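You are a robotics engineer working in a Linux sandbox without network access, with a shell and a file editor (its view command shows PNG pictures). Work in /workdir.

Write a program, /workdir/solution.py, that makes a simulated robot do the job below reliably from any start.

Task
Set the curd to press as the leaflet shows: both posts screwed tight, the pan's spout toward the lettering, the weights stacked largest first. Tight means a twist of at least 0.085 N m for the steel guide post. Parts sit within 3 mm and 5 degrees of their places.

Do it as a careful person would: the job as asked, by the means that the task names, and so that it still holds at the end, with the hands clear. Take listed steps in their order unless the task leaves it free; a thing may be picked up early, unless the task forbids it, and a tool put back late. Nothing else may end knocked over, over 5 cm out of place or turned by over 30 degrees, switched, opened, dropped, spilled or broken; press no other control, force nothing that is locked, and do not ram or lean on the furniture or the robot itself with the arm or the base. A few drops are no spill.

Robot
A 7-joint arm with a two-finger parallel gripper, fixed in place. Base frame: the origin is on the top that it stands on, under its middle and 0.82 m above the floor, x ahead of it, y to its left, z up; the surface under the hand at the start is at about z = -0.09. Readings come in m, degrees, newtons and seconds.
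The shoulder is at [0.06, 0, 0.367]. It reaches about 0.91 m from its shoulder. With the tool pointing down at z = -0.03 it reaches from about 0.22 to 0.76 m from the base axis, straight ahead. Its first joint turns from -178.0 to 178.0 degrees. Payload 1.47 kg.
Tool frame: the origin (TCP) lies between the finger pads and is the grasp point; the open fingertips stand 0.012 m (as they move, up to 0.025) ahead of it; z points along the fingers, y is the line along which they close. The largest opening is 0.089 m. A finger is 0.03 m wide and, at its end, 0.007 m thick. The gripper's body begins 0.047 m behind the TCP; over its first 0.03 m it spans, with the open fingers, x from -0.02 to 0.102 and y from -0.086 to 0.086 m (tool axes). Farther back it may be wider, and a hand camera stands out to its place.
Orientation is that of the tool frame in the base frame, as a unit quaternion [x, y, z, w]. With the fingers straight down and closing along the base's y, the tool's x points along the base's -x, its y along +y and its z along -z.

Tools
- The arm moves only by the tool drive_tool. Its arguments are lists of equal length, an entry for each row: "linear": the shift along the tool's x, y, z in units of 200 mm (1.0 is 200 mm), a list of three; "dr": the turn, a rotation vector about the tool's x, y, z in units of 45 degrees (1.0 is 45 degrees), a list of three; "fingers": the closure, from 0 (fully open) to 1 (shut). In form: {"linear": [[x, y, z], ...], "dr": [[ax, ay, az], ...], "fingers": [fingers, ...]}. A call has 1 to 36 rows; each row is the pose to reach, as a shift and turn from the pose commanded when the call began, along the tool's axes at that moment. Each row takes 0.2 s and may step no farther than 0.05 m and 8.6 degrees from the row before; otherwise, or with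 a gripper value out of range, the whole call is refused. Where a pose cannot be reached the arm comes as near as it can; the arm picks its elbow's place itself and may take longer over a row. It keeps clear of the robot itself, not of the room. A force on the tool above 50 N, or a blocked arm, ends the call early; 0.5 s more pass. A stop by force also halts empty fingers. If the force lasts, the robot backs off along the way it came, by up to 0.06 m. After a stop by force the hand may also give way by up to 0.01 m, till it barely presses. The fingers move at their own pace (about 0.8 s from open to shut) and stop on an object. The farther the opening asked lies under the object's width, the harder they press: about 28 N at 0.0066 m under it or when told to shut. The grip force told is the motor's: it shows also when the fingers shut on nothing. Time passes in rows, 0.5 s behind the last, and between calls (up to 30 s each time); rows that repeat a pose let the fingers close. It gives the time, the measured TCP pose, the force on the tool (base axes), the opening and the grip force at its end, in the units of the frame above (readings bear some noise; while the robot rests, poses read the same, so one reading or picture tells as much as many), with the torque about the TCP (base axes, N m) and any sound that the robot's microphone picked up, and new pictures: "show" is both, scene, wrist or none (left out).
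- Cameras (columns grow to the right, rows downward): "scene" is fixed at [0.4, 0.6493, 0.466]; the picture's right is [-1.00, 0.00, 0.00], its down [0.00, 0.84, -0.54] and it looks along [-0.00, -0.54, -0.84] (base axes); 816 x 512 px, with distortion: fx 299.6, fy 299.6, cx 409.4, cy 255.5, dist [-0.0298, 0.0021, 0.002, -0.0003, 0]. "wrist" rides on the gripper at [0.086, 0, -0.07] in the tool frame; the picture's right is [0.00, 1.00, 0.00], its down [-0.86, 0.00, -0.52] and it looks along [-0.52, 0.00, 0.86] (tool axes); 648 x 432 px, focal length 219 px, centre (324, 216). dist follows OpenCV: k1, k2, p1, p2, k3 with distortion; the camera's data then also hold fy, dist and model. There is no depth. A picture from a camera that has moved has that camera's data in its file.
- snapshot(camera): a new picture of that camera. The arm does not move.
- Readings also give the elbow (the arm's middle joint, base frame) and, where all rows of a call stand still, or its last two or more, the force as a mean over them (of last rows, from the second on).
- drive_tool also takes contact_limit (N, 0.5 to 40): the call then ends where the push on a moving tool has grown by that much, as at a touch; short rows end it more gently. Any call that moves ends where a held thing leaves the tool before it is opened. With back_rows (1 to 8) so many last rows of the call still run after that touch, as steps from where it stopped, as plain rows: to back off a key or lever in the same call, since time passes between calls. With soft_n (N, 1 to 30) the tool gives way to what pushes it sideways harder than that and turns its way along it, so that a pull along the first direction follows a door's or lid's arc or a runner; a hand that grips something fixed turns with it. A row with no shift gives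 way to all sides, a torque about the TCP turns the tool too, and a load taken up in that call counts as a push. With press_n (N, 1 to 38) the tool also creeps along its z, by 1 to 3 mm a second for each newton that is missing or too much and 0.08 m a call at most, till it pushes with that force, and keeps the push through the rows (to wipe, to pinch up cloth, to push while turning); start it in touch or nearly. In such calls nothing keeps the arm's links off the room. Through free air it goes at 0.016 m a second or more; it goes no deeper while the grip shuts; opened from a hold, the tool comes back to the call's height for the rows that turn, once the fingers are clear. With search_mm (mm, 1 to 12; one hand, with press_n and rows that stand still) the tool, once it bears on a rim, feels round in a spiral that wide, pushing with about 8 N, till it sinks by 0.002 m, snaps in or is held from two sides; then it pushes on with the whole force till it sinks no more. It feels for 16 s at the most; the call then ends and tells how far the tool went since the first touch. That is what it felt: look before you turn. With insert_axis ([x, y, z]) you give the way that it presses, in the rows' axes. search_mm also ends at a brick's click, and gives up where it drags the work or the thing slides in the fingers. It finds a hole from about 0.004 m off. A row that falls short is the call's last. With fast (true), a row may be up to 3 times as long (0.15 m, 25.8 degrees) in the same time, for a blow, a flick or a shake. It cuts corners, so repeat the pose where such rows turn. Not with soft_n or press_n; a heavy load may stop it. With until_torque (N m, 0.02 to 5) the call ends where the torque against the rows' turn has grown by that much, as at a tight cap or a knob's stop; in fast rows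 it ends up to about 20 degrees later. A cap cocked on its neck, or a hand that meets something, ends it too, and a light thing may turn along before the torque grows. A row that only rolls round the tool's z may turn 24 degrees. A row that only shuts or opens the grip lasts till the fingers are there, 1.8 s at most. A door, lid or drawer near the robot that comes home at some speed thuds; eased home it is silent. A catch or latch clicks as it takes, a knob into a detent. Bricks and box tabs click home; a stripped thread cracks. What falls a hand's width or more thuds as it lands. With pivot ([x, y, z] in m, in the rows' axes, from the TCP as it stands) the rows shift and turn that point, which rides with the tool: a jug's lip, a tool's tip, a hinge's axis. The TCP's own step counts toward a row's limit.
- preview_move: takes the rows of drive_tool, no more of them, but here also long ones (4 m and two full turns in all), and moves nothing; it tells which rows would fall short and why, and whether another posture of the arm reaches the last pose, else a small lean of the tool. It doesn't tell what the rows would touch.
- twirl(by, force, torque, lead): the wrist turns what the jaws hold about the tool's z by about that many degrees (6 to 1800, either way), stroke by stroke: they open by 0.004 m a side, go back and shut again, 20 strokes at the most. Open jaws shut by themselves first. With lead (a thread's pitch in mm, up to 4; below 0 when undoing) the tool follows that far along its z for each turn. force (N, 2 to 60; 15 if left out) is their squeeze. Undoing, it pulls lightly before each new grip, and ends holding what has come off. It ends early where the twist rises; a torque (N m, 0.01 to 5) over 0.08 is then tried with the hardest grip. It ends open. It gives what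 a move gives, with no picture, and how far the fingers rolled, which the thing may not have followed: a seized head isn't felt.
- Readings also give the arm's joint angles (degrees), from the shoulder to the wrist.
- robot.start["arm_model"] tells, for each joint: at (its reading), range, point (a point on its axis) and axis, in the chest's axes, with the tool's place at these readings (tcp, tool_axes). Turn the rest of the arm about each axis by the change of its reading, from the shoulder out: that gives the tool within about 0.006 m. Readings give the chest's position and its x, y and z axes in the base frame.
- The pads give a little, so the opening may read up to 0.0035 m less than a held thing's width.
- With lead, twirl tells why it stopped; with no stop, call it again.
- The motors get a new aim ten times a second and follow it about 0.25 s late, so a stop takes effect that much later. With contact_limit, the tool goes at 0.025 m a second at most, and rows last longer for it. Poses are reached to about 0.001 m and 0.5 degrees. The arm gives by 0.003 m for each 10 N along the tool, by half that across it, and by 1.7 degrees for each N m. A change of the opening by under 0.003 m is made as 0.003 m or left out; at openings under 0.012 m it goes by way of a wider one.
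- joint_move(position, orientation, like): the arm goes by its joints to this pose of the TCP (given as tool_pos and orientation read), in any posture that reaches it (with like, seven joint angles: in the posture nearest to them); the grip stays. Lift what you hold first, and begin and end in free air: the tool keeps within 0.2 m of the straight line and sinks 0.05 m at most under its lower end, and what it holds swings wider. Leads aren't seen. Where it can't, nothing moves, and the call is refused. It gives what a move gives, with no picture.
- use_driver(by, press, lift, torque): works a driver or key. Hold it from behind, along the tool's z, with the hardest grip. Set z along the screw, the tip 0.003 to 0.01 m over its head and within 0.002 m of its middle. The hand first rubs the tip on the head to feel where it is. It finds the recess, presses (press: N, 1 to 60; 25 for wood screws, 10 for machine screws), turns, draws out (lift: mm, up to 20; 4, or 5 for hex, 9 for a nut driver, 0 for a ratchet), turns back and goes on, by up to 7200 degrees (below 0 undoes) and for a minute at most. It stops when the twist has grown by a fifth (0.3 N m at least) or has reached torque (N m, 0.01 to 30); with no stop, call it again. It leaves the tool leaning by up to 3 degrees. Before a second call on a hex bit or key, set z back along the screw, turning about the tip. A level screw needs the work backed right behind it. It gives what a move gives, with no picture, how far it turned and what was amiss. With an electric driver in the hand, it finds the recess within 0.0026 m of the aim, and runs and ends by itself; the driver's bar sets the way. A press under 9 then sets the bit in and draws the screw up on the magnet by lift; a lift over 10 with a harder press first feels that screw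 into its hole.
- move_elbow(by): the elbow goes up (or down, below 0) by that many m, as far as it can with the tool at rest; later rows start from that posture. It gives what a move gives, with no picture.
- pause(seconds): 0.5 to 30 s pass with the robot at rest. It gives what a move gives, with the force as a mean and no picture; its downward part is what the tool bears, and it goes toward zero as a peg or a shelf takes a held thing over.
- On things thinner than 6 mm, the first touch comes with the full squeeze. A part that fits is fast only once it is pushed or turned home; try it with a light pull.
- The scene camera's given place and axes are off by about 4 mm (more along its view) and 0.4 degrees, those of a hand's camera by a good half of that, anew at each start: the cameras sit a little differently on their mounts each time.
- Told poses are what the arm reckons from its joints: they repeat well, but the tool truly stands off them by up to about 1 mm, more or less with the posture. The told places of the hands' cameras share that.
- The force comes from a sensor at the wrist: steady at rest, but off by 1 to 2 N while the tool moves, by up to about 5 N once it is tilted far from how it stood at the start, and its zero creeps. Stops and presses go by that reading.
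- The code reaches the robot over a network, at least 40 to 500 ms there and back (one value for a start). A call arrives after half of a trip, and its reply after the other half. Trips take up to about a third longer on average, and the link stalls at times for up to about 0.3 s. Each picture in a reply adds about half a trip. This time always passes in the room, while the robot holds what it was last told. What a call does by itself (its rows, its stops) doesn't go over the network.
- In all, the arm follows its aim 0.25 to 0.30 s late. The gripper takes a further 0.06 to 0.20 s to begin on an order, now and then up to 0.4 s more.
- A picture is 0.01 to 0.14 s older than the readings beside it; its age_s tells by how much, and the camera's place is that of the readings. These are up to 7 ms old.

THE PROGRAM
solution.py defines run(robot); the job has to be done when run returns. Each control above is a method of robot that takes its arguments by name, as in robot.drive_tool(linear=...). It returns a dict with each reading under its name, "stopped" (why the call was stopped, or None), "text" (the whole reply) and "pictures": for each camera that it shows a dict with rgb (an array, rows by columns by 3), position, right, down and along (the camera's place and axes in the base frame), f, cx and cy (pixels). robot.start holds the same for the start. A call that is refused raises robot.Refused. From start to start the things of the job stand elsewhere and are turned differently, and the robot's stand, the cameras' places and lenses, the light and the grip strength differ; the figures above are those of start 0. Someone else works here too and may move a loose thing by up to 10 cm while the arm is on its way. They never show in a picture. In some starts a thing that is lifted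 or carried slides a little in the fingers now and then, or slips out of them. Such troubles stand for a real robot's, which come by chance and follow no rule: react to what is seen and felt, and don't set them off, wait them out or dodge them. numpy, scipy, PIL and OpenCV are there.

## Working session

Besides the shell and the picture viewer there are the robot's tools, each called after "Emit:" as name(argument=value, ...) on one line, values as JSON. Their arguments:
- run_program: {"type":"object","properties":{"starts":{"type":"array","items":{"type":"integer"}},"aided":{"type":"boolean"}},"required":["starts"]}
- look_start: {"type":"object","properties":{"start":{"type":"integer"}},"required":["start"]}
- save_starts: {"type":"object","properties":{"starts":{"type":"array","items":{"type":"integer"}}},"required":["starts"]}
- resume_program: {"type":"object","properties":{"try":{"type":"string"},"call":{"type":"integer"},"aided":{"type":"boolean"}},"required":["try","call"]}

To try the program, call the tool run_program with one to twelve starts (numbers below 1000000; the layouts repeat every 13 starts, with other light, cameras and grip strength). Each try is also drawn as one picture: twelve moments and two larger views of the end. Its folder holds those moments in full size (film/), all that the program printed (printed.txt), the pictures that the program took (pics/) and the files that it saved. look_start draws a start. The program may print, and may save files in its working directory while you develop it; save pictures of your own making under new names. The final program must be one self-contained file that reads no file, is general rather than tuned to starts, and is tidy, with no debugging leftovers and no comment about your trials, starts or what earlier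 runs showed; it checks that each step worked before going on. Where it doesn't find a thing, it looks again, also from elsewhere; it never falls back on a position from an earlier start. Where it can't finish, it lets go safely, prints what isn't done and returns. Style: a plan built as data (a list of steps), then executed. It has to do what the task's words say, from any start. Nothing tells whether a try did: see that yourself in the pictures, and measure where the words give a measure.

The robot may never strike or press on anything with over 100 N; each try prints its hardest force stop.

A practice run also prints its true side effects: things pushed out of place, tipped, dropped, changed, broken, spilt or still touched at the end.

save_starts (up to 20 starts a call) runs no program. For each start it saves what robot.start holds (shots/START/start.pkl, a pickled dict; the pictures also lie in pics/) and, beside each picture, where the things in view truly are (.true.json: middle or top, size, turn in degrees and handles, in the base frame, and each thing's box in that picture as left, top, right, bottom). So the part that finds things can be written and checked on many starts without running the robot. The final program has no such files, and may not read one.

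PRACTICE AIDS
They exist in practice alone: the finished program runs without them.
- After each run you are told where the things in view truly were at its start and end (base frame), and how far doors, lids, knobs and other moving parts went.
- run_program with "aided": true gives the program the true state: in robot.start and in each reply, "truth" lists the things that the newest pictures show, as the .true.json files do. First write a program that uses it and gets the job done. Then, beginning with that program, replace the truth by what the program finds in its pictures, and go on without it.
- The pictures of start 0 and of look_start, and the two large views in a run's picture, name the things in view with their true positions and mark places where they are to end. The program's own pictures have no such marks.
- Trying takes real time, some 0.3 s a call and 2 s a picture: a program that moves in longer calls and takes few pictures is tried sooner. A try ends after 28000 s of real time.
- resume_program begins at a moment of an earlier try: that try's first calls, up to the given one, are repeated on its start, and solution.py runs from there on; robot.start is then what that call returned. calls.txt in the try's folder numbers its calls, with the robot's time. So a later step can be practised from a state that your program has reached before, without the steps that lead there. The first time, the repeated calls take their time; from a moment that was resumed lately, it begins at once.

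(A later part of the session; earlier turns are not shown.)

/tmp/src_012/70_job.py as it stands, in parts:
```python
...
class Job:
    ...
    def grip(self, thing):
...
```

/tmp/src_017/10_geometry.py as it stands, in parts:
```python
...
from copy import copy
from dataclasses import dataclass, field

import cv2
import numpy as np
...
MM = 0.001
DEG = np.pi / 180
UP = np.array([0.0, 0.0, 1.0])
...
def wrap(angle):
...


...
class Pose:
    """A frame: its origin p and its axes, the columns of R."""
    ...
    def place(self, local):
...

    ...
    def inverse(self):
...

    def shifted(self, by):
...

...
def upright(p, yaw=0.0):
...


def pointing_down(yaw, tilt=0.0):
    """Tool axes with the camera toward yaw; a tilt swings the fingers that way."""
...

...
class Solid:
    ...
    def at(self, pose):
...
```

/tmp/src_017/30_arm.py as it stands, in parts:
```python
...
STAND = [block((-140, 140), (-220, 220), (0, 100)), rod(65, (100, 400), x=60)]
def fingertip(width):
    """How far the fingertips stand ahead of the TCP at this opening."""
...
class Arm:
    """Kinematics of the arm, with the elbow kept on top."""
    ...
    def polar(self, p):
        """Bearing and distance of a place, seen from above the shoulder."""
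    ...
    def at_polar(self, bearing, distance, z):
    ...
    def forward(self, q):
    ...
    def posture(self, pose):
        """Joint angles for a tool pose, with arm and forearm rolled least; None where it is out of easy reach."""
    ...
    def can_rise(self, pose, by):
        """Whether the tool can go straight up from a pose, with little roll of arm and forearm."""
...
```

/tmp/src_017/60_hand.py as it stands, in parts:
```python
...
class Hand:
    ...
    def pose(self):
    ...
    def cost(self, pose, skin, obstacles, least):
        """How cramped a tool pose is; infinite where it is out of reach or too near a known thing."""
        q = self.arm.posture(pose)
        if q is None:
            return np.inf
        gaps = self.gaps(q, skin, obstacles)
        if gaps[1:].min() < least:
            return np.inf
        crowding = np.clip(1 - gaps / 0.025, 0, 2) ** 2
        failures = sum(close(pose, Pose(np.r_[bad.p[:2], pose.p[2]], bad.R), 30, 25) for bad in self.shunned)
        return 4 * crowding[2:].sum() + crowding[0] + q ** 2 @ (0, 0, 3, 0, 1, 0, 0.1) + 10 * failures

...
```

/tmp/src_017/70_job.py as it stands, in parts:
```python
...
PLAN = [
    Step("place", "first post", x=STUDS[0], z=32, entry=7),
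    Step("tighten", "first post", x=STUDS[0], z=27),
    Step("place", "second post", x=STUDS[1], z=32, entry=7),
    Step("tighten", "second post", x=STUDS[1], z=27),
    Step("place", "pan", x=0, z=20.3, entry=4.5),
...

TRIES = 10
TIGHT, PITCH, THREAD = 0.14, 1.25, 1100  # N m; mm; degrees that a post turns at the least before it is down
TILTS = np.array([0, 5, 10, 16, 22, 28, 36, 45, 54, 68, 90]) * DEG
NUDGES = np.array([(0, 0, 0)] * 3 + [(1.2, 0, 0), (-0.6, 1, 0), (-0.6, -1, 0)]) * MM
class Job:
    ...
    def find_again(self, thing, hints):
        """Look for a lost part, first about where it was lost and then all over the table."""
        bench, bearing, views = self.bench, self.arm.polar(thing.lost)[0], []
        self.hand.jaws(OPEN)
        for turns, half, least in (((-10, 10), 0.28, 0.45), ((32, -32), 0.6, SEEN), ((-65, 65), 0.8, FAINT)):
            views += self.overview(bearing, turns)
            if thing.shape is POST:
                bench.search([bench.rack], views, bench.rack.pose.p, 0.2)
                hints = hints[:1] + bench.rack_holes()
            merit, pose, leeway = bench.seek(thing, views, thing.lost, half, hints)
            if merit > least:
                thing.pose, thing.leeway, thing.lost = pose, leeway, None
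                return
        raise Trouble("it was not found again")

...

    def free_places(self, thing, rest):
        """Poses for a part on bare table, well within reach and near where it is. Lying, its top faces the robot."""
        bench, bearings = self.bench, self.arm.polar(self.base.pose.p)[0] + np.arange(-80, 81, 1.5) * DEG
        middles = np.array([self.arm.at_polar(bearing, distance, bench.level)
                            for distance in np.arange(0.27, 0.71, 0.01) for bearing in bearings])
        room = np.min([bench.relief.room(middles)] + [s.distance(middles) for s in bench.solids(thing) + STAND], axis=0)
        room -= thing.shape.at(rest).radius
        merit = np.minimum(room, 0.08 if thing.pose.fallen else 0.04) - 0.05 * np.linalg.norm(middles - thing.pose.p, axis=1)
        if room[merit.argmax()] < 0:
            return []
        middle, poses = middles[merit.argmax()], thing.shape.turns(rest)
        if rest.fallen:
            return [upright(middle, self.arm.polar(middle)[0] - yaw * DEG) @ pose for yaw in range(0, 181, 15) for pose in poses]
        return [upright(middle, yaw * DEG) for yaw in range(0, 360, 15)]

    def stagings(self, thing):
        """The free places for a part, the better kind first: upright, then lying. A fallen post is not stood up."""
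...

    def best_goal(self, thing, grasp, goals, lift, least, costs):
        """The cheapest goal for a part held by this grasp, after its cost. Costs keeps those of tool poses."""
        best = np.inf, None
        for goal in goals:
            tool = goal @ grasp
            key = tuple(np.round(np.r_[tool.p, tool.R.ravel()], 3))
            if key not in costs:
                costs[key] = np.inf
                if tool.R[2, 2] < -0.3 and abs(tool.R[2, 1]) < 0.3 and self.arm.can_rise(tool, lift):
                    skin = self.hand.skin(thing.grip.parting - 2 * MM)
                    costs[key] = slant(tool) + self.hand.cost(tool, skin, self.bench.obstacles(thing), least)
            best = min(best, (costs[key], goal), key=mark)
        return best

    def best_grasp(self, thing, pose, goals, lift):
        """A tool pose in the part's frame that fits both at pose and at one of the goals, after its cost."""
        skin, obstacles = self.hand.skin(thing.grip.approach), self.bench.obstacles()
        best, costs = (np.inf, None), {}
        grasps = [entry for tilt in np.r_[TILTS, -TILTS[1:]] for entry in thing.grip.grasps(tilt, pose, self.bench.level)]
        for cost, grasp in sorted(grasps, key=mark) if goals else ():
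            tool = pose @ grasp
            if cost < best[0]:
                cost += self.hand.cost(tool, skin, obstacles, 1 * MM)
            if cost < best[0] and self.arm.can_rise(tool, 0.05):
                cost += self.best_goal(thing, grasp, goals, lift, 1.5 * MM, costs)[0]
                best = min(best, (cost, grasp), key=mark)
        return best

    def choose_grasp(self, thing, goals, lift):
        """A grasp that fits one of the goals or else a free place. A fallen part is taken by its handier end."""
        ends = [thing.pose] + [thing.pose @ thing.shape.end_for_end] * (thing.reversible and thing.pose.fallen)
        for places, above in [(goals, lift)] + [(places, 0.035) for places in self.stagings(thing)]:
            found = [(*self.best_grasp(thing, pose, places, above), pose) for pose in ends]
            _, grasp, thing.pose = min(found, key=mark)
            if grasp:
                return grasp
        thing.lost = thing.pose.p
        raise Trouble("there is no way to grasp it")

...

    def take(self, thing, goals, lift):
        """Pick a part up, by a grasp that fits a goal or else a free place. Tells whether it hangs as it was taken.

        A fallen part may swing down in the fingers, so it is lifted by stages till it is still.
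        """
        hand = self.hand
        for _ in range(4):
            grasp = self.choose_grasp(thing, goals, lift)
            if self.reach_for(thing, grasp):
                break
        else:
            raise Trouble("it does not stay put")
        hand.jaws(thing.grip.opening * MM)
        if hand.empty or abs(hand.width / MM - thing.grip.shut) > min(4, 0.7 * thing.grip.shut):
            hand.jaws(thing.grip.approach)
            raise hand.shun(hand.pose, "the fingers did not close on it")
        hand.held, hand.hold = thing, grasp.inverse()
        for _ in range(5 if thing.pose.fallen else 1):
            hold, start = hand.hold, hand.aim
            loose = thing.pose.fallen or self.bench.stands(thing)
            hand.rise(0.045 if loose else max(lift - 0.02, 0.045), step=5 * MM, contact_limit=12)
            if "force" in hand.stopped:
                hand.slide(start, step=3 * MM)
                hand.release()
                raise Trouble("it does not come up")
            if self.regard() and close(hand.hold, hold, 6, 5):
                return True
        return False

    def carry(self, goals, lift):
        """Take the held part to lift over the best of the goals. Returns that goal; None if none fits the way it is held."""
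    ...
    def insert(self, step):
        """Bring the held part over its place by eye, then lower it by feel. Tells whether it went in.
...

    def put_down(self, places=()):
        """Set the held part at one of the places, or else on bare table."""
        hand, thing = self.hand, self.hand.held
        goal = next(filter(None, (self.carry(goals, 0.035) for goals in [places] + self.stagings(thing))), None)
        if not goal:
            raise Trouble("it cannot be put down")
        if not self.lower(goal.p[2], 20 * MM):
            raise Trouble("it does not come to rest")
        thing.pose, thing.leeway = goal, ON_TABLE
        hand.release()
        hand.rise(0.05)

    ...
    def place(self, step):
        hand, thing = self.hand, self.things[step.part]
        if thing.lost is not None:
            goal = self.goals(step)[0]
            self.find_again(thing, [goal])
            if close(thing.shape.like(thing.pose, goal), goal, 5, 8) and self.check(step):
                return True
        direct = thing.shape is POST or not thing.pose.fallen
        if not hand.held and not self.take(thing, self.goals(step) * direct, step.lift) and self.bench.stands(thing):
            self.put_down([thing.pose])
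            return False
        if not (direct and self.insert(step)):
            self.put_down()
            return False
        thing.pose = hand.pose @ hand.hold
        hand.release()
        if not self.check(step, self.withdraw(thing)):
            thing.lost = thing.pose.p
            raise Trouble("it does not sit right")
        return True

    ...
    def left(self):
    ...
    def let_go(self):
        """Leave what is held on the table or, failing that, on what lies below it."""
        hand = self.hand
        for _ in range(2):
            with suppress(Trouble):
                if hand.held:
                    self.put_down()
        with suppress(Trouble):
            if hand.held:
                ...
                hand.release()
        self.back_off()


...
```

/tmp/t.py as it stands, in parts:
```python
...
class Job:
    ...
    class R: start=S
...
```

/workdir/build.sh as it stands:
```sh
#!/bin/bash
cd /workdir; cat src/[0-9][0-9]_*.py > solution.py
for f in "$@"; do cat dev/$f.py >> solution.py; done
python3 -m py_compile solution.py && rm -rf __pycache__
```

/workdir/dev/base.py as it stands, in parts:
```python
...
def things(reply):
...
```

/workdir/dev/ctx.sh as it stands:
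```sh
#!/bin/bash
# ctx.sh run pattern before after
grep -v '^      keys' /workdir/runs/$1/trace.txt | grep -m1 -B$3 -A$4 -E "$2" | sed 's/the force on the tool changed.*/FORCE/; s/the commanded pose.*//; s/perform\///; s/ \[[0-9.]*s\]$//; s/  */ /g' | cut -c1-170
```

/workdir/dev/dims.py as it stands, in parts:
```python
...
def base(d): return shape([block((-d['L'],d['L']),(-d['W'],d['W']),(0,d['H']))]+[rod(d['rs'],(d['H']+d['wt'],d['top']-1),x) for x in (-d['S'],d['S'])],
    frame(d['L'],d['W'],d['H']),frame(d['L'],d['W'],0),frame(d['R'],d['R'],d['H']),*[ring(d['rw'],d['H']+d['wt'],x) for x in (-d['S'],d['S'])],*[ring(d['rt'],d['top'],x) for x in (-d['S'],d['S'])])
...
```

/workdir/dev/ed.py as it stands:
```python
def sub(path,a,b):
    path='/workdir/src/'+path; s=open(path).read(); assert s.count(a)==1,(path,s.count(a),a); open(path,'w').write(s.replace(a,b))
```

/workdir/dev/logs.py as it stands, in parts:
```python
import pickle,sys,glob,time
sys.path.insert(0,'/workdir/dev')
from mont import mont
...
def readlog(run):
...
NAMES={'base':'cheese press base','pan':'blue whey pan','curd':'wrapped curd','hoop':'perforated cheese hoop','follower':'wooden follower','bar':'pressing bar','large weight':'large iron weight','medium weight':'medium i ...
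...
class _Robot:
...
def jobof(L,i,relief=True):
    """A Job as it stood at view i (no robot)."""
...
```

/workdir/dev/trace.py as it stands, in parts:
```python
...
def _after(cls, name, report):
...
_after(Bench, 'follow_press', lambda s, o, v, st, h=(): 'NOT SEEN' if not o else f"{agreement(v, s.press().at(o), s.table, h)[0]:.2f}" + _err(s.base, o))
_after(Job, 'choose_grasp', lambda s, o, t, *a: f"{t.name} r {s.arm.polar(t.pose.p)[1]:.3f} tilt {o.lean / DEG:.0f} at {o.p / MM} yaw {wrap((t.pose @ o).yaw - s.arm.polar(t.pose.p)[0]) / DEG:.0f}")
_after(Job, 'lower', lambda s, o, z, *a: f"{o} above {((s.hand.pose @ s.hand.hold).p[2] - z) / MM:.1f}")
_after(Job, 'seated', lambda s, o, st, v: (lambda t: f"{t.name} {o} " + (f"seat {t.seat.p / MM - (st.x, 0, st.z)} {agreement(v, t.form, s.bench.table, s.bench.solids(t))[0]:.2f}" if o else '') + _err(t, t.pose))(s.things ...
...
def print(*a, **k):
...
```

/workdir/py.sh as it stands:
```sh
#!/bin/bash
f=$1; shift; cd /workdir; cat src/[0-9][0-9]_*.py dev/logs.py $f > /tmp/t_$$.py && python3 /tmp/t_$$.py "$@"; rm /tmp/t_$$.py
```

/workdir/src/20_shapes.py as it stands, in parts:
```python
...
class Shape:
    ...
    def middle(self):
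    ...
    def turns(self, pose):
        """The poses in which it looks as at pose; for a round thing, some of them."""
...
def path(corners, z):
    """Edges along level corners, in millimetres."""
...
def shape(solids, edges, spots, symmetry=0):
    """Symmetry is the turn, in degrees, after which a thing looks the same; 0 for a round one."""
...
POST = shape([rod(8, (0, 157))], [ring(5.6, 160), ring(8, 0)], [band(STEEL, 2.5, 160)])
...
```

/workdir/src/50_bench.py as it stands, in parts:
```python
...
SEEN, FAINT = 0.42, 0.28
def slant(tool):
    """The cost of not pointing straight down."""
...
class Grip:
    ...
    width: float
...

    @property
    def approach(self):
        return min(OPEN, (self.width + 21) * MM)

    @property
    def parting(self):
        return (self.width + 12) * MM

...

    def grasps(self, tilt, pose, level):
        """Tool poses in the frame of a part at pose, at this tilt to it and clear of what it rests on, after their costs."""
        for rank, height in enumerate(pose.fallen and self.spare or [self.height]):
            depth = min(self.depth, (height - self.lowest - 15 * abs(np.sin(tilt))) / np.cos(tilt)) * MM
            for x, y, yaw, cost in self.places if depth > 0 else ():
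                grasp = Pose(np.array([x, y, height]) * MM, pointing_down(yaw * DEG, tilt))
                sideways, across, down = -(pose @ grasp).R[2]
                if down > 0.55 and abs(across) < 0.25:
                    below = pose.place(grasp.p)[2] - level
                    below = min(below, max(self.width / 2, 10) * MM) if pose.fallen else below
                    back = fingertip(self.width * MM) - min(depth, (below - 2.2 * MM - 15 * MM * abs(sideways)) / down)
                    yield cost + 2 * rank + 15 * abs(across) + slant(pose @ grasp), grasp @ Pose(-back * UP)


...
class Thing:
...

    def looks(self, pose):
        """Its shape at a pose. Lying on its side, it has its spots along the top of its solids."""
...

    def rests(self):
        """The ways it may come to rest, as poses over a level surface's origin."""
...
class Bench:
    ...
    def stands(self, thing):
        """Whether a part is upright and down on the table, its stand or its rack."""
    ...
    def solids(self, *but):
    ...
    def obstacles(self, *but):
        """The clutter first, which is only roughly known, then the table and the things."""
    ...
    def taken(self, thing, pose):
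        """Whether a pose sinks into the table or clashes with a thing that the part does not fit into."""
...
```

```bash
cd /workdir && python3 - <<'E'
import sys; sys.path.insert(0,'/workdir/dev')
from ed import sub
sub('70_job.py',"(((-10, 10), 0.28, 0.45), ((32, -32), 0.6, SEEN), ((-65, 65), 0.8, FAINT))","(((-10, 10), 0.28, 0.38), ((32, -32), 0.6, 0.33), ((-65, 65), 0.8, 0.25))")
E
grep -nE "choose_grasp|attempt|seek|^place" runs/017_start40/trace.txt | sed -n '14,60p' | sed 's/  */ /g' | cut -c1-150
cat > dev/t_a.py <<'E'
L=readlog('017_start40'); ims=[]
for i in (75,):
    J=jobof(L,i); th=J.things['follower']; th.lost=None
    print('pose',th.pose.p,th.pose.R[:,2],J.arm.polar(th.pose.p), 'base',J.base.pose.p,J.arm.polar(J.base.pose.p))
    S=J.stagings(th); print([ (len(s),s[0].p,J.arm.polar(s[0].p)) for s in S])
    skin,obs=J.hand.skin(th.grip.approach),J.bench.obstacles()
    for tilt in np.r_[TILTS,-TILTS[1:]]:
        for c,g in th.grip.grasps(tilt,th.pose,J.bench.level):
            t=th.pose@g; q=J.arm.posture(t)
            print('tilt %.0f'%(tilt/DEG),'lean %.0f'%(t.lean/DEG),'dir %.0f'%(wrap(np.arctan2(t.R[1,2],t.R[0,2])-J.arm.polar(t.p)[0])/DEG),'camz %.2f'%t.R[2,0],'q',q if q is None else (q/DEG).round(),'cost %.1f'%J.hand.cost(t,skin,obs,1*MM),J.arm.can_rise(t,0.05),'goal %.1f'%J.best_goal(th,g,S[0],0.035,1.5*MM,{})[0])
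E
./py.sh dev/t_a.py
```

```text
136: 261.6 drive attempt/tighten p [463.7 233.4 84.7] miss [0.7 0.6 0.1] F [0.4, 0.4, 0.6] w 28.5 g 0.1 
139: 359.7 drive attempt/tighten p [463. 232.1 79.9] miss [ 0. 0. -0.1] F [0.3, 0.4, 0.2] w 28.5 g 0.0 
144: attempt: tighten second post try 1 done t=362 [0.2s]
145: choose_grasp: pan r 0.745 tilt 5 at [ 1.5 46.6 32.4] yaw -51 [2.5s]
180: 414.4 drive attempt/place p [491.8 141.3 -36.9] miss [ 0. -0.1 -0.1] F [0.3, 0.2, 0.4] w 14.8 g 0.0 
185: attempt: place pan try 1 done t=416 [5.7s]
186: choose_grasp: curd r 0.640 tilt 0 at [ 0. 0. 34.5] yaw 26 [6.6s]
205:place curd: a move ended early
206: 458.1 drive attempt/back_off p [529. 189.3 138.8] miss [ 0. -0.1 -0.2] F [0.3, 0.3, 0.1] w 45.2 g 3.2 
207: attempt: place curd try 1 NOT DONE t=458 [9.2s]
231: 480.0 drive attempt/place p [525.3 173.1 -19.5] miss [ 0. 0. -0.1] F [0.6, 0.2, 1.0] w 63.2 g 0.0 
236: attempt: place curd try 2 done t=482 [2.2s]
237: choose_grasp: hoop r 0.743 tilt 10 at [-1.1 -0.7 64.5] yaw -0 [5.1s]
273: 530.8 drive attempt/place p [524.9 174.3 0.1] miss [0.1 0. 0. ] F [0.2, 0.3, 0.9] w 72.9 g 0.1 
278: attempt: place hoop try 1 done t=532 [7.4s]
279: choose_grasp: follower r 0.656 tilt 0 at [ 0. 0. 54.9] yaw 6 [3.5s]
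299:place follower: it slipped out of the fingers
300: 573.6 drive attempt/back_off p [642.4 139.6 241. ] miss [-0.2 0.1 0.2] F [-0.1, 0.6, 0.6] w 37.8 g 0.2 
301: attempt: place follower try 1 NOT DONE t=574 [5.9s]
311: seek: follower 4 views 0.40 at [783.3 88.7 -62.6] leeway 0 err [ 0.4 1. -0.4] lean 73.5/107 [18.4s]
320: seek: follower 8 views 0.43 at [782.9 87.9 -61. ] leeway 0 err [-0. 0.1 1.1] lean 73.5/107 [41.4s]
321: choose_grasp: follower r 0.728 tilt 90 at [ 0. 18. 43.] yaw -27 [1.0s]
349: attempt: place follower try 2 NOT DONE t=678 [63.1s]
350: choose_grasp: follower r 0.722 tilt 90 at [ 0. 18. 43.] yaw 29 [1.1s]
355:place follower: it is not where it was
356: 685.2 drive attempt/back_off p [732.9 101.5 83.4] miss [-0.9 0. -0.3] F [0.4, 0.2, 0.9] w 47.2 g 0.0 
357: attempt: place follower try 3 NOT DONE t=685 [1.4s]
367: seek: follower 4 views 0.31 at [773.6 125.6 -60.8] leeway 0 err [-0.2 1.5 1.3] lean 73.5/107 [21.3s]
376: seek: follower 8 views 0.39 at [774.6 123.9 -61.7] leeway 0 err [ 0.7 -0. 0.5] lean 73.5/107 [33.8s]
388: seek: follower 12 views 0.40 at [774.8 123.6 -61.6] leeway 0 err [0.5 0. 0.5] lean 73.5/107 [51.5s]
389: choose_grasp: follower r 0.726 tilt 90 at [ 0. 18. 43.] yaw 23 [1.4s]
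411: attempt: place follower try 4 NOT DONE t=836 [112.1s]
412: choose_grasp: follower r 0.722 tilt 90 at [ 0. 18. 43.] yaw 29 [1.2s]
434: attempt: place follower try 5 NOT DONE t=869 [4.1s]
435: choose_grasp: follower r 0.722 tilt 90 at [ 0. 18. 43.] yaw 29 [1.0s]
457: attempt: place follower try 6 NOT DONE t=900 [3.0s]
458: choose_grasp: follower r 0.722 tilt 90 at [ 0. 18. 43.] yaw 29 [1.1s]
480: attempt: place follower try 7 NOT DONE t=932 [3.6s]
481: choose_grasp: follower r 0.722 tilt 90 at [ 0. 18. 43.] yaw 29 [1.0s]
503: attempt: place follower try 8 NOT DONE t=965 [4.0s]
504: choose_grasp: follower r 0.722 tilt 90 at [ 0. 18. 43.] yaw 29 [1.0s]
516:place follower: it slipped out of the fingers
517: 988.1 drive attempt/back_off p [731.5 102.1 39.1] miss [-0.7 -0.6 -0.3] F [-0.2, 0.6, 0.7] w 37.8 g 0.0 
518: attempt: place follower try 9 NOT DONE t=988 [1.9s]
528: seek: follower 4 views 0.44 at [759.4 57.5 -60.8] leeway 0 err [1.2 0.5 1.3] lean 73.5/107 [19.4s]
537: seek: follower 8 views 0.48 at [759. 57.4 -61.1] leeway 0 err [0.6 0.2 1. ] lean 73.5/107 [29.5s]
538: choose_grasp: follower r 0.702 tilt 90 at [ 0. 18. 43.] yaw -41 [0.9s]
pose [ 0.78  0.09 -0.06] [-0.9   0.33 -0.28] (np.float64(0.12104570710930707), np.float64(0.7283365447886528)) base [ 0.52  0.17 -0.09] (np.float64(0.35710717606494685), np.float64(0.49593639093142583))
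[(24, array([ 0.75,  0.12, -0.09]), (np.float64(0.16512095834557064), np.float64(0.7000000000000004))), (312, array([ 0.75,  0.14, -0.06]), (np.float64(0.2008998838866646), np.float64(0.7004482851364164)))]
tilt 54 lean 54 dir -14 camz -0.77 q [  21.   84.   -5.   85.   27.  -43. -163.] cost inf True goal 8.5
tilt 54 lean 53 dir -29 camz -0.79 q [  55.   95.  -49.   90.   15.  -15. -110.] cost inf True goal 8.5
tilt 54 lean 54 dir -45 camz -0.77 q [ 58.  96. -54.  83.  -4.   6. -97.] cost inf True goal 8.5
tilt 68 lean 41 dir -7 camz -0.61 q [  18.   76.   -9.   90.    6.  -26. -146.] cost inf True goal inf
tilt 68 lean 39 dir -29 camz -0.62 q [  39.   80.  -32.   87.    4.   -8. -125.] cost inf True goal inf
tilt 68 lean 41 dir -51 camz -0.61 q [  44.   83.  -38.   77.  -10.   15. -110.] cost inf True goal inf
tilt 90 lean 22 dir 15 camz -0.28 q [   1.   72.    8.   80.    2.    7. -162.] cost inf True goal inf
tilt 90 lean 17 dir -29 camz -0.28 q [  16.   73.   -8.   72.   -4.   21. -142.] cost 3.1 True goal inf
tilt 90 lean 22 dir -72 camz -0.28 q [  23.   82.  -15.   55.  -10.   42. -130.] cost inf True goal inf
tilt -54 lean 54 dir -14 camz 0.77 q [ 21.  84.  -5.  85.  27. -43.  17.] cost inf True goal 9.6
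tilt -54 lean 53 dir -29 camz 0.79 q [ 55.  95. -49.  90.  15. -15.  70.] cost inf True goal 9.6
tilt -54 lean 54 dir -45 camz 0.77 q [ 58.  96. -54.  83.  -4.   6.  83.] cost inf True goal 9.6
tilt -68 lean 41 dir -7 camz 0.61 q [ 18.  76.  -9.  90.   6. -26.  34.] cost inf True goal inf
tilt -68 lean 39 dir -29 camz 0.62 q [ 39.  80. -32.  87.   4.  -8.  55.] cost inf True goal inf
tilt -68 lean 41 dir -51 camz 0.61 q [ 44.  83. -38.  77. -10.  15.  70.] cost inf True goal inf
tilt -90 lean 22 dir 15 camz 0.28 q [ 1. 72.  8. 80.  2.  7. 19.] cost inf True goal inf
tilt -90 lean 17 dir -29 camz 0.28 q [16. 73. -8. 72. -4. 21. 38.] cost 2.5 True goal inf
tilt -90 lean 22 dir -72 camz 0.28 q [ 23.  82. -15.  55. -10.  42.  50.] cost inf True goal inf
```

```bash
cd /workdir && cat > dev/t_moved.py <<'E'
for pat in sys.argv[1:]:
  for d in sorted(glob.glob('/workdir/runs/'+pat)):
    run=d.split('/')[-1]
    try: L=readlog(run)
    except Exception: continue
    first={}; held=set(); told=set()
    for l in L:
        if l['held']: held.add(NAMES[l['held']])
        for n in l.get('lost',{}): pass
        for t in l['truth']:
            n=t['name']
            if n=='steel guide post' or n in held or n in told: continue
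            c=np.array(t['centre']); first.setdefault(n,(c,t['yaw']))
            if np.linalg.norm(c-first[n][0])>0.012:
                told.add(n); r=lambda p:np.hypot(p[0]-0.06,p[1])
                print(run,n,'t %.0f'%l['time'],'moved %.0f'%(np.linalg.norm(c-first[n][0])/MM),'r %.3f -> %.3f'%(r(first[n][0]),r(c)),'dyaw %.0f'%(t['yaw']-first[n][1]),'z %.3f'%c[2])
E
./py.sh dev/t_moved.py '012_*' '013_start2[678]' '014_*' '017_*'
```

```text
012_start14 leaflet t 16 moved 560 r 0.313 -> 0.785 dyaw -2 z 0.043Traceback (most recent call last):
  File "/tmp/t_6919.py", line 1747, in <module>
    c=np.array(t['centre']); first.setdefault(n,(c,t['yaw']))
                                                   ~^^^^^^^
KeyError: 'yaw'
```

```bash
cd /workdir && cat > dev/t_a.py <<'E'
A=Arm(_Robot.start)
for tilt in (16,22,28,36,45,54,62):
    z=-0.09+0.003+0.015*np.sin(tilt*DEG)
    out=[]
    for w in (0.003,0.05):
      R=pointing_down(0,tilt*DEG); best=0
      for r in np.arange(0.7,0.9,0.002):
        tip=A.at_polar(0,r,z); t=Pose(tip-R[:,2]*fingertip(w),R)
        if A.can_rise(t,0.05): best=r; q=A.posture(t)
      out.append(best)
    print(tilt,np.array(out)*1000,(q/DEG).round())
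print(A.range/DEG)
for q3 in (40,33,28,24,20,15,10):
    t,p,a=A.forward(np.array([0,90,0,q3,0,0,0])*DEG); print(q3,np.linalg.norm(p[5]-p[1]))
E
./py.sh dev/t_a.py
```

```text
16 [758. 758.] [ 0. 93. -0. 33. -0. 37.  0.]
22 [778. 776.] [ 0. 94. -0. 34. -0. 29.  0.]
28 [792. 790.] [ 0. 95. -0. 36. -0. 21.  0.]
36 [808. 806.] [ 0. 99. -0. 34. -0. 11.  0.]
45 [814. 812.] [  0. 102.  -0.  35.  -0.  -2.   0.]
54 [810. 808.] [  0. 106.  -0.  35.   0. -15.   0.]
62 [798. 794.] [  0. 109.  -0.  36.   0. -27.  -0.]
[[-175.  175.]
 [-116.  118.]
 [-175.  175.]
 [  -3.  181.]
 [-175.  175.]
 [ -95.  178.]
 [-175.  175.]]
40 0.6416935243186833
33 0.6463499841036378
28 0.6482106704102698
24 0.6488169555033346
20 0.6486381233573928
15 0.6473109436811728
10 0.644760015333845
```

```bash
cd /workdir && sed -i "s/if n=='steel guide post' or/if n not in NAMES.values() and 'rack' not in n or n=='steel guide post' or/; s/t\['yaw'\]/t.get('yaw',0)/g" dev/t_moved.py && ./py.sh dev/t_moved.py '012_*' '013_start2[678]' '014_*' '017_*'
```

```text
012_start16 medium iron weight t 594 moved 75 r 0.756 -> 0.733 dyaw 1 z -0.079
012_start25 perforated cheese hoop t 520 moved 66 r 0.274 -> 0.318 dyaw 0 z 0.035
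013_start28 wooden follower t 110 moved 132 r 0.636 -> 0.765 dyaw -4 z -0.062
017_start37 blue whey pan t 399 moved 51 r 0.778 -> 0.803 dyaw -1 z -0.079
017_start41 perforated cheese hoop t 586 moved 74 r 0.650 -> 0.699 dyaw -4 z -0.055
017_start43 large iron weight t 606 moved 84 r 0.713 -> 0.718 dyaw -2 z -0.076
017_start46 medium iron weight t 733 moved 99 r 0.625 -> 0.529 dyaw 3 z -0.079
017_start47 blue whey pan t 398 moved 62 r 0.624 -> 0.624 dyaw 0 z -0.079
```

```bash
cd /workdir && dev/ctx.sh 017_start47 "did not get round" 10 12; echo; dev/ctx.sh 017_start45 "route: NONE" 22 42; echo; dev/ctx.sh 017_start40 "a move ended early" 4 2
```

```text
 368.0 drive take/reach_for p [570.6 14.3 152.1] miss [-0.1 0.3 -0.1] F [0.4, 0.1, -0.1] w 23.1 g 0.1 
 369.1 drive take/reach_for p [570.2 14. 157.3] miss [-0.4 -0.3 0.3] F [0.5, 0.0, 0.0] w 23.1 g 0.1 
 372.5 joint take/reach_for p [ 589.5 -293.9 157. ] miss [-0.3 -0.5 -0. ] F [0.5, 0.3, 0.1] w 23.1 g 0.0 
 378.2 drive take/reach_for p [ 590. -293.5 32.2] miss [ 0.2 -0.1 0.2] F [0.4, 0.3, 0.2] w 23.1 g 0.1 
 view 34
 search: pan 0.82 err [-0.1 -0.2 -0.1] lean 0.0/0 yaw 0.3
 382.2 drive take/reach_for p [ 590.5 -293.3 -17.3] miss [0.4 0.1 0.4] F [0.3, 0.2, 0.0] w 23.1 g 0.0 
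 view 35
 search: pan 0.74 err [-0.2 0.1 -0. ] lean 0.0/0 yaw 0.2
 385.7 drive take/reach_for p [ 590.4 -293.4 -55.7] miss [ 0.4 -0.4 1.9] F [0.7, 0.0, 0.4] w 23.1 g 0.0 NOT OK stopped in row 10: FORCE
place pan: the fingers did not get round it
 388.6 drive attempt/back_off p [ 589.9 -293.5 -6. ] miss [-0.5 -0.1 -0.3] F [0.3, 0.1, -0.2] w 23.1 g 0.1 
 attempt: place pan try 1 NOT DONE t=389
 choose_grasp: pan r 0.619 tilt 0 at [ 0. 46.6 32.5] yaw -161
 393.0 drive take/reach_for p [ 590.1 -293.5 -6.1] miss [-0.3 -0.1 -0.4] F [0.4, 0.2, -0.1] w 23.1 g 0.1 
 397.5 joint take/reach_for p [ 589.9 -293.4 33.2] miss [-0.1 -0.4 0.8] F [0.5, 0.3, 0.0] w 23.1 g 0.1 
 view 36
 search: pan 0.79 err [-0.9 -0.2 -0.2] lean 0.0/0 yaw 0.1
 choose_grasp: pan r 0.620 tilt 0 at [ 0. 46.6 32.5] yaw 14
 402.3 drive take/reach_for p [ 589.9 -293.3 33.1] miss [-0.1 -0.3 0.7] F [0.5, 0.2, 0.1] w 23.1 g 0.1 
 406.6 joint take/reach_for p [ 621.6 -240.7 32.4] miss [ 0.1 -0.4 0.1] F [0.3, 0.4, 0.0] w 23.1 g 0.1 
 view 37
 search: pan 0.80 err [-0.7 -0.3 -0.4] lean 0.0/0 yaw 0.2

 lower: True above 0.3
 799.9 drive attempt/place p [498.6 -21.1 198.7] miss [ 0. 0. -0.1] F [0.0, 1.0, -0.2] w 61.6 g 0.0 
 801.3 drive place/withdraw p [498.9 -21.8 242.1] miss [ 0.3 -0.7 -0.1] F [-0.1, 0.8, 0.3] w 61.6 g 0.1 
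 view 102
 follow_press: 0.74 err [-0.4 0.4 -0.8] lean 0.0/0 yaw 0.1
 seated: medium weight True seat [-0.1 -0.1 0.1] 0.62 err [-0.2 0.4 -0.6] lean 0.1/0
 attempt: place medium weight try 1 done t=801
 choose_grasp: small weight r 0.207 tilt 5 at [ 1.2 0.7 29.6] yaw 1
 805.9 drive take/reach_for p [498.9 -21.8 242.2] miss [ 0.3 -0.7 -0. ] F [-0.2, 0.6, 0.5] w 61.6 g 0.1 
 807.6 drive take/reach_for p [499.1 -23. 294.2] miss [ 0.2 -1.2 0. ] F [-0.5, 0.9, 0.4] w 61.6 g 0.0 
 809.2 joint take/reach_for p [295.3 131. 294.1] miss [-0.7 -0. -0.1] F [-0.2, 0.6, -0.2] w 61.6 g 0.0 
 817.2 drive take/reach_for p [295.6 131.3 119.6] miss [-0.4 0.3 0.4] F [-0.1, 0.7, 0.1] w 61.6 g 0.0 
 view 103
 search: small weight 0.69 err [-1. 0.4 -0.3] lean 0.0/0
 822.4 drive take/reach_for p [241.8 101.4 69.6] miss [-0.4 0.3 0.3] F [-0.1, 0.7, 0.3] w 61.6 g 0.1 
 view 104
 search: small weight 0.60 err [-0.9 0.4 -0.2] lean 0.0/0
 825.6 drive take/reach_for p [242. 100.9 29.3] miss [-0.3 -0.2 -0.1] F [-0.2, 0.7, 0.4] w 61.6 g 0.1 
 827.3 drive place/take p [241.9 100.8 29.3] miss [-0.4 -0.3 -0.1] F [-0.1, 1.0, 0.3] w 42.0 g 27.7 
 830.1 drive place/take p [241.6 101.1 74.3] miss [-0.7 -0. -0.1] F [0.0, 0.6, -1.9] w 42.0 g 27.8 
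 view 105
 in_fingers: small weight 0.71 hold [ 1.3 -0. 29.4] [-4.8 -0. ] err [-0.5 0.5 -0.1] lean 0.3/0
 route: NONE margin 0.008
place small weight: there is no clear way
 835.2 drive attempt/back_off p [242.3 101.2 124.7] miss [0. 0.1 0.3] F [0.3, 1.0, -1.5] w 42.0 g 27.3 
 attempt: place small weight try 1 NOT DONE t=835
 838.6 drive insert/carry p [242. 101.3 250.4] miss [-0.3 0.1 0.7] F [0.1, 0.7, 0.1] w 40.5 g 1.3 
 view 106
 in_fingers: small weight 0.26 hold [ 6. -0.1 31.6] [-23.1 0.3] err [ 1.7 1.2 214.8] lean 18.8/7 SLID
 844.0 drive insert/carry p [242.2 101.2 249.4] miss [0. 0. 0.] F [0.2, 0.7, -0.1] w 54.5 g 0.1 
 TROUBLE in joint_move insert/carry: it slipped out of the fingers
place small weight: it slipped out of the fingers
 846.8 drive attempt/back_off p [241.7 101.2 299.8] miss [-0.5 0. 0.4] F [-0.5, 0.9, -0.1] w 54.5 g 0.0 
 attempt: place small weight try 2 NOT DONE t=847
 848.5 drive place/find_again p [241.7 101.2 299.6] miss [-0.5 0. 0.2] F [-0.6, 0.6, 0.1] w 88.8 g 0.1 
 850.6 joint overview/views_from p [608.5 188.9 329.3] miss [ 0.4 -0.6 -0.4] F [-0.4, 0.6, 0.0] w 88.8 g 0.2 
 view 107
 852.6 joint overview/views_from p [418.8 124.3 330.1] miss [-0.3 0.1 0.4] F [0.1, 0.6, 0.2] w 88.8 g 0.0 
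 view 108
 855.1 joint overview/views_from p [355. 239.5 329.9] miss [ 0.1 -0. 0.2] F [-0.1, 0.8, 0.0] w 88.8 g 0.0 
 view 109
 857.0 joint overview/views_from p [510.7 365.1 329.4] miss [ 0.5 -0.5 -0.3] F [-0.3, 0.6, 0.1] w 88.8 g 0.0 
 view 110
 seek: small weight 4 views 0.76 at [239.3 99.6 -0.3] leeway 0 err [-0.7 -0.4 -0.3] lean 0.0/0
 choose_grasp: small weight r 0.205 tilt 5 at [ 1.2 0.7 29.6] yaw 1
 867.9 drive take/reach_for p [510.7 364.7 329.4] miss [ 0.5 -0.9 -0.3] F [-0.3, 1.1, 0.1] w 62.9 g 0.1 
 869.8 joint take/reach_for p [295.9 130. 294. ] miss [-0.1 -1.1 -0.3] F [-0.1, 0.2, 0.5] w 62.9 g 0.1 
 877.6 drive take/reach_for p [296.3 130.4 119.5] miss [ 0.3 -0.7 0.2] F [0.0, 0.8, 0.0] w 62.9 g 0.2 
 view 111
 search: small weight 0.73 err [-0.8 -0.2 -0.3] lean 0.0/0
 883.0 drive take/reach_for p [240.4 99.7 69. ] miss [-0. -0.8 -0.3] F [0.1, 0.4, 0.0] w 62.9 g 0.1 
 view 112
 search: small weight 0.62 err [-0.6 -0.1 -0.2] lean 0.0/0
 886.3 drive take/reach_for p [241.1 100.3 29.3] miss [ 0.5 -0.3 -0.1] F [0.2, 0.6, -0.1] w 62.9 g 0.0 
 888.1 drive place/take p [240.9 100.3 29.3] miss [ 0.3 -0.3 -0.1] F [0.0, 0.7, -0.1] w 42.0 g 27.5 
 890.9 drive place/take p [241. 100.1 74.9] miss [ 0.4 -0.5 0.5] F [-0.1, 0.6, -1.8] w 42.0 g 27.8 
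 view 113
 in_fingers: small weight 0.74 hold [ 0.8 -0. 29.5] [-4.6 -0. ] err [-0.5 0.2 -0.5] lean 0.6/0
 route: NONE margin 0.008
place small weight: there is no clear way
 896.1 drive attempt/back_off p [240.6 100.2 124.9] miss [ 0. -0.4 0.5] F [0.0, 0.5, -1.7] w 42.0 g 28.0 
 attempt: place small weight try 3 NOT DONE t=896
 900.3 drive insert/carry p [240.9 100.2 250.2] miss [0.3 0. 0.3] F [-0.2, 0.7, -1.9] w 42.0 g 27.8 
 view 114
 in_fingers: small weight 0.78 hold [ 0.9 -0. 29.4] [-4.3 -0. ] err [-0.5 0.4 -0.2] lean 0.8/0

 451.1 drive insert/carry p [480.5 482.9 88.7] miss [-0.4 -0.5 -0.5] F [0.6, 0.4, 0.1] w 45.2 g 3.1 
 view 46
 in_fingers: curd 0.71 hold [ 0.1 -0.1 34.4] [-0.9 0. ] err [ 0.2 -0.7 -0.7] lean 0.7/0
 455.1 joint insert/carry p [529. 189.4 89. ] miss [ 4.6 16.1 -0.2] F [0.4, 0.4, -0.1] w 45.2 g 3.3 NOT OK short 
place curd: a move ended early
 458.1 drive attempt/back_off p [529. 189.3 138.8] miss [ 0. -0.1 -0.2] F [0.3, 0.3, 0.1] w 45.2 g 3.2 
 attempt: place curd try 1 NOT DONE t=458
```

```bash
cd /workdir && cat > dev/t_a.py <<'E'
A=Arm(_Robot.start); A.range[3,1]+=30*DEG
for r in (0.17,0.19,0.207,0.22,0.24):
  for tilt in (0,5,-10,-22):
    print(r,tilt,[ (lambda q: None if q is None else int(q[3]/DEG))(A.posture(Pose(A.at_polar(0.5,r,z),pointing_down(0.5,tilt*DEG)))) for z in (0.03,0.07,0.1,0.125,0.15,0.2,0.25,0.3)])
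E
./py.sh dev/t_a.py
```

```text
0.17 0 [181, 186, 188, 189, 188, 183, 175, 167]
0.17 5 [183, 189, 192, 194, 193, 187, 179, 170]
0.17 -10 [175, 179, 180, 180, 179, 175, 168, 161]
0.17 -22 [166, 168, 169, 169, 168, 165, 160, 154]
0.19 0 [178, 182, 184, 184, 184, 179, 173, 165]
0.19 5 [180, 185, 188, 189, 188, 184, 177, 169]
0.19 -10 [172, 175, 176, 176, 175, 171, 166, 159]
0.19 -22 [163, 165, 165, 165, 165, 162, 157, 151]
0.207 0 [176, 179, 181, 181, 180, 177, 171, 163]
0.207 5 [178, 182, 185, 185, 185, 181, 175, 167]
0.207 -10 [169, 172, 172, 172, 172, 168, 163, 157]
0.207 -22 [160, 161, 162, 162, 161, 159, 154, 149]
0.22 0 [174, 177, 178, 179, 178, 175, 169, 162]
0.22 5 [176, 180, 182, 183, 182, 179, 173, 165]
0.22 -10 [167, 169, 170, 170, 169, 166, 161, 155]
0.22 -22 [157, 159, 160, 159, 159, 156, 152, 146]
0.24 0 [170, 173, 174, 175, 174, 171, 166, 159]
0.24 5 [173, 177, 178, 179, 178, 175, 170, 163]
0.24 -10 [163, 165, 166, 166, 165, 163, 158, 152]
0.24 -22 [153, 155, 156, 156, 155, 153, 149, 143]
```

```bash
cd /workdir && python3 - <<'E'
import sys; sys.path.insert(0,'/workdir/dev')
from ed import sub
f='70_job.py'
s=open('/workdir/src/'+f).read()
a=s.index('    def free_places('); b=s.index('    def best_goal(')
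s=s[:a]+'''    def free_spots(self, thing, rest):
        """Some spots of bare table with room for a part, well within reach; the roomy and near ones first."""
        bench, bearings = self.bench, self.arm.polar(self.base.pose.p)[0] + np.arange(-80, 81, 1.5) * DEG
        spots = np.array([self.arm.at_polar(bearing, distance, bench.level)
                          for distance in np.arange(0.27, 0.69, 0.01) for bearing in bearings])
        room = np.min([bench.relief.room(spots)] + [s.distance(spots) for s in bench.solids(thing) + STAND], axis=0)
        room -= thing.shape.at(rest).radius
        merit = np.minimum(room, 0.08 if thing.pose.fallen else 0.04) - 0.05 * np.linalg.norm(spots - thing.pose.p, axis=1)
        chosen = []
        for spot in spots[room > 0][np.argsort(-merit[room > 0])]:
            if len(chosen) < 7 and all(np.linalg.norm(spot - other) > 0.1 for other in chosen):
                chosen.append(spot)
        return chosen

    def stagings(self, step):
        """Sets of poses on bare table from which the step's part can go on: upright, or else lying more handily.

        A fallen post is not stood up.
        """
        thing = self.things[step.part]
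        for rest in thing.rests()[thing.shape is POST:] if thing.pose.fallen else thing.rests()[:1]:
            for spot in self.free_spots(thing, rest):
                standing = [upright(spot, yaw * DEG) for yaw in range(0, 360, 15)]
                if rest.fallen:
                    onward = (self.goals(step), step.lift) if thing.shape is POST else (standing, HOVER)
                    lying = [upright(spot, self.arm.polar(spot)[0] - yaw * DEG) @ rest for yaw in range(0, 181, 15)]
                    yield [turned for pose in lying if self.best_grasp(thing, pose, *onward)[0] < 30
                           for turned in thing.shape.turns(pose)]
                else:
                    yield standing

'''+s[b:]
open('/workdir/src/'+f,'w').write(s)
sub(f,'''        skin, obstacles = self.hand.skin(thing.grip.approach), self.bench.obstacles()
        best, costs''','''        skin, obstacles = self.hand.skin(thing.grip.approach), self.bench.obstacles(thing) + thing.shape.at(pose).solids
        best, costs''')
sub(f,'''    def choose_grasp(self, thing, goals, lift):
        """A grasp that fits one of the goals or else a free place. A fallen part is taken by its handier end."""
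        ends = [thing.pose] + [thing.pose @ thing.shape.end_for_end] * (thing.reversible and thing.pose.fallen)
        for places, above in [(goals, lift)] + [(places, 0.035) for places in self.stagings(thing)]:
            found = [(*self.best_grasp(thing, pose, places, above), pose) for pose in ends]
''','''    def choose_grasp(self, step):
        """A grasp that fits one of the step's goals or else a staging. A fallen part is taken by its handier end."""
        thing = self.things[step.part]
        ends = [thing.pose] + [thing.pose @ thing.shape.end_for_end] * (thing.reversible and thing.pose.fallen)
        direct = [(self.goals(step), step.lift)] * thing.ready
        for goals, lift in chain(direct, zip(self.stagings(step), repeat(HOVER))):
            found = [(*self.best_grasp(thing, pose, goals, lift), pose) for pose in ends]
''')
sub(f,'''    def take(self, thing, goals, lift):
        """Pick a part up, by a grasp that fits a goal or else a free place. Tells whether it hangs as it was taken.
''','''    def take(self, step):
        """Pick the step's part up. Tells whether it hangs as it was taken.
''')
sub(f,'''        hand = self.hand
        for _ in range(4):
            grasp = self.choose_grasp(thing, goals, lift)
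''','''        hand, thing = self.hand, self.things[step.part]
        for _ in range(4):
            grasp = self.choose_grasp(step)
''')
sub(f,"max(lift - 0.02, 0.045)","max(step.lift - 0.02, 0.045)")
sub(f,'''    def put_down(self, places=()):
        """Set the held part at one of the places, or else on bare table."""
        hand, thing = self.hand, self.hand.held
        goal = next(filter(None, (self.carry(goals, 0.035) for goals in [places] + self.stagings(thing))), None)
''','''    def put_down(self, step, places=()):
        """Set the held part at one of the places, or else on bare table."""
        hand, thing = self.hand, self.hand.held
        goal = next(filter(None, (self.carry(goals, HOVER) for goals in chain([places], self.stagings(step)))), None)
''')
sub(f,'''        direct = thing.shape is POST or not thing.pose.fallen
        if not hand.held and not self.take(thing, self.goals(step) * direct, step.lift) and self.bench.stands(thing):
            self.put_down([thing.pose])
            return False
        if not (direct and self.insert(step)):
            self.put_down()
''','''        if not hand.held and not self.take(step) and self.bench.stands(thing):
            self.put_down(step, [thing.pose])
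            return False
        if not (thing.ready and self.insert(step)):
            self.put_down(step)
''')
sub(f,'''                if hand.held:
                    self.put_down()
''','''                if hand.held:
                    self.put_down(self.left[0])
''')
sub(f,'''TRIES = 10
''','''TRIES = 10
HOVER = 35 * MM
''')
sub('10_geometry.py','''from dataclasses import dataclass, field
''','''from dataclasses import dataclass, field
from itertools import chain, repeat
''')
f='50_bench.py'
sub(f,'''    def looks(self, pose):''','''    @property
    def ready(self):
        """Whether it can go to its place without being stood up first."""
        return self.shape is POST or not self.pose.fallen

    def looks(self, pose):''')
sub(f,'''            for x, y, yaw, cost in self.places if depth > 0 else ():
                grasp = Pose(np.array([x, y, height]) * MM, pointing_down(yaw * DEG, tilt))
                sideways, across, down = -(pose @ grasp).R[2]
                if down > 0.55 and abs(across) < 0.25:
                    below = pose.place(grasp.p)[2] - level
                    below = min(below, max(self.width / 2, 10) * MM) if pose.fallen else below
                    back = fingertip(self.width * MM) - min(depth, (below - 2.2 * MM - 15 * MM * abs(sideways)) / down)
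                    yield cost + 2 * rank + 15 * abs(across) + slant(pose @ grasp), grasp @ Pose(-back * UP)
''','''            for x, y, yaw, cost in self.places if depth > -4 * MM else ():
                tool = pose @ Pose(np.array([x, y, height]) * MM, pointing_down(yaw * DEG, tilt))
                sideways, across, down = -tool.R[2]
                if down > 0.55 and abs(across) < 0.25:
                    below = tool.p[2] - level
                    below = min(below, max(self.width / 2, 10) * MM) if pose.fallen else below
                    back = fingertip(self.width * MM) - min(depth, (below - 2.2 * MM - 15 * MM * abs(sideways)) / down)
                    cost += 2 * rank + 15 * abs(across) + slant(tool)
                    for short in (0, 9, 18) if 40 * DEG < tool.lean < 50 * DEG else (0,):
                        drawn = tool.shifted(-short * MM * tool.R[:, 2] * (1, 1, 0))
                        yield cost + short, pose.inverse() @ drawn @ Pose(-back * UP)
''')
sub(f,'''        """Tool poses in the frame of a part at pose, at this tilt to it and clear of what it rests on, after their costs."""
''','''        """Tool poses in the frame of a part at pose, at this tilt to it and clear of what it rests on, after their costs.

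        At the slant that reaches farthest, the fingers may also stop short of the middle.
        """
''')
sub('60_hand.py',"        return 4 * crowding[2:].sum() + crowding[0] + q ** 2 @ (0, 0, 3, 0, 1, 0, 0.1) + 10 * failures",
"""        strain = q ** 2 @ (0, 0, 3, 0, 1, 0, 0.1) + max(q[3] / DEG - 166, 0) / 2
        return 4 * crowding[2:].sum() + crowding[0] + strain + 10 * failures""")
s=open('/workdir/dev/trace.py').read()
s=s.replace("""_after(Job, 'choose_grasp', lambda s, o, t, *a: f"{t.name} r""","""_after(Job, 'choose_grasp', lambda s, o, st: (lambda t: f"{t.name} r""").replace("""[0]) / DEG:.0f}")\n_after(Job, 'lower'""","""[0]) / DEG:.0f}")(s.things[st.part]))\n_after(Job, 'lower'""")
open('/workdir/dev/trace.py','w').write(s)
E
grep -n "choose_grasp" dev/trace.py dev/t_plan.py; cat dev/t_plan.py
cat > dev/t_grasp.py <<'E'
# plan a grasp offline for RUN NAME TIME
for run,name,t0 in (('017_start37','pan',440),('013_start23','medium weight',800),('017_start45','small weight',805),('017_start40','follower',640),('017_start40','follower',680),('015_start36','first post',112),('015_start29','bar',1080),('015_start32','hoop',640),('015_start31','first post',210),('015_start30','hoop',585)):
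    L=readlog(run); i=([k for k,l in enumerate(L) if l['time']>t0 and not l['held']]+[len(L)-1])[0]; J=jobof(L,i); th=J.things[name]; th.lost=None
    step=[s for s in PLAN if s.part==name][0]; t=time.time()
    print(run,name,'lean %.0f'%(th.pose.lean/DEG),'r %.3f'%J.arm.polar(th.pose.place(th.shape.middle))[1],end=' ')
    bg=J.best_grasp; last=[]
    def spy(thing,pose,goals,lift):
        o=bg(thing,pose,goals,lift)
        if o[1]: last[:]=[(o[0],goals[0],len(goals))]
        return o
    J.best_grasp=spy
    try:
        g=J.choose_grasp(step); c,goal,n=last[0]; tool=th.pose@g
        print('cost %.1f tilt %.0f lean %.0f'%(c,g.lean/DEG,tool.lean/DEG),'tip',g.place([0,0,fingertip(th.grip.width*MM)])/MM,'goal lean %.0f r %.2f z %.0f n %d'%(goal.lean/DEG,J.arm.polar(goal.p)[1],(goal.p[2]-J.bench.level)/MM,n),end=' ')
    except Trouble as e: print(e,end=' ')
    print('%.0fs'%(time.time()-t),flush=True)
E
./py.sh dev/t_grasp.py
```

```text
dev/trace.py:64:_after(Job, 'choose_grasp', lambda s, o, st: (lambda t: f"{t.name} r {s.arm.polar(t.pose.p)[1]:.3f} tilt {o.lean / DEG:.0f} at {o.p / MM} yaw {wrap((t.pose @ o).yaw - s.arm.polar(t.pose.p)[0]) / DEG:.0f}")(s.things[st.part]))
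# plan the whole job offline from the surveyed state of logged runs
for pat in sys.argv[1:]:
  for d in sorted(glob.glob('/workdir/runs/'+pat)):
    run=d.split('/')[-1]; L=readlog(run); ks=[j for j,m in enumerate(L) if 'reach_for' in m['where']]
    if not ks: continue
    J=jobof(L,ks[0]); H=J.hand; B=J.bench; out=[]; del L
    for step in PLAN:
        if step.action!='place': continue
        th=J.things[step.part]; goals=J.goals(step); t0=time.time()
        c,g=J.best_grasp(th,th.pose,goals,step.lift); tag=''; r0=J.arm.polar(th.pose.p)[1]
        if not g:
            fp=J.stagings(th)[0]; c,g=J.best_grasp(th,th.pose,fp,0.035); tag=' STAGED'
            if g: th.pose=J.best_goal(th,g,fp,0.035,0.5*MM,{})[1]; c,g=J.best_grasp(th,th.pose,goals,step.lift)
        if not g: out.append(f'{step.part} r{r0:.2f} NO GRASP{tag}'); goal=goals[0]
        else:
            goal=J.best_goal(th,g,goals,step.lift,0.5*MM,{})[1]
            P=(th.pose@g).shifted(0.045*UP); H.reading=dict(H.reading,tool_pos=P.p,orientation=Rotation.from_matrix(P.R).as_quat(),width=th.grip.shut*MM); H.reading['joint angles']=np.degrees(H.arm.posture(P)); H.held,H.hold=th,g.inverse()
            try: r=H.stops((goal@g).shifted(step.lift*UP))
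            except Trouble: r=None
            H.held=None
            if tag or not r or g.lean>20*DEG or c>12: out.append('%s r%.2f t%.0f c%.0f%s%s'%(step.part,r0,g.lean/DEG,c,tag,'' if r else ' NO ROUTE'))
        th.pose=goal; th.seat=J.base.pose.inverse()@goal
    print(run,'; '.join(out),flush=True)
017_start37 pan lean 0 r 0.802 cost 23.9 tilt 45 lean 45 tip [15.11 46.6  17.11] goal lean 0 r 0.64 z 0 n 24 7s
013_start23 medium weight lean 0 r 0.816 cost 23.9 tilt 45 lean 45 tip [-3.51 -3.51 13.61] goal lean 0 r 0.54 z 169 n 24 3s
017_start45 small weight lean 0 r 0.207 cost 7.2 tilt 10 lean 10 tip [-1.2  -0.69  6.12] goal lean 0 r 0.44 z 192 n 24 4s
017_start40 follower lean 73 r 0.704 cost 6.3 tilt 90 lean 17 tip [-0.   -6.82 43.  ] goal lean 74 r 0.70 z 28 n 120 7s
017_start40 follower lean 74 r 0.698 cost 5.7 tilt 90 lean 16 tip [-0.   -6.82 43.  ] goal lean 74 r 0.70 z 28 n 120 9s
015_start36 first post lean 90 r 0.581 there is no way to grasp it 1s
015_start29 bar lean 89 r 0.651 there is no way to grasp it 0s
015_start32 hoop lean 90 r 0.233 cost 15.3 tilt 54 lean 36 tip [ -0.   -10.52  49.36] goal lean 0 r 0.27 z 0 n 24 2s
015_start31 first post lean 90 r 0.288 there is no way to grasp it 39s
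015_start30 hoop lean 90 r 0.814 cost 16.8 tilt 54 lean 36 tip [ 0.   10.52 49.36] goal lean 0 r 0.68 z 0 n 24 1s
```

```bash
cd /workdir && sed -i 's/fp=J.stagings(th)\[0\]/fp=next(J.stagings(step))/' dev/t_plan.py && ./build.sh trace && timeout 500 ./py.sh dev/t_plan.py '017_start3[789]' '017_start4[0-5]'
```

```text
017_start37 pan r0.78 t0 c11 STAGED
017_start38 pan r0.14 t28 c26; curd r0.47 t0 c12
017_start39 hoop r0.77 t36 c21
017_start40 pan r0.74 t5 c13
017_start41 pan r0.78 t5 c23 STAGED; curd r0.62 t0 c13
017_start42 pan r0.78 t16 c22; medium weight r0.76 t22 c8
017_start43 pan r0.62 t0 c14; follower r0.75 t0 c4 STAGED
017_start44 pan r0.76 t16 c22
017_start45 curd r0.66 t0 c12; hoop r0.17 t16 c14
```

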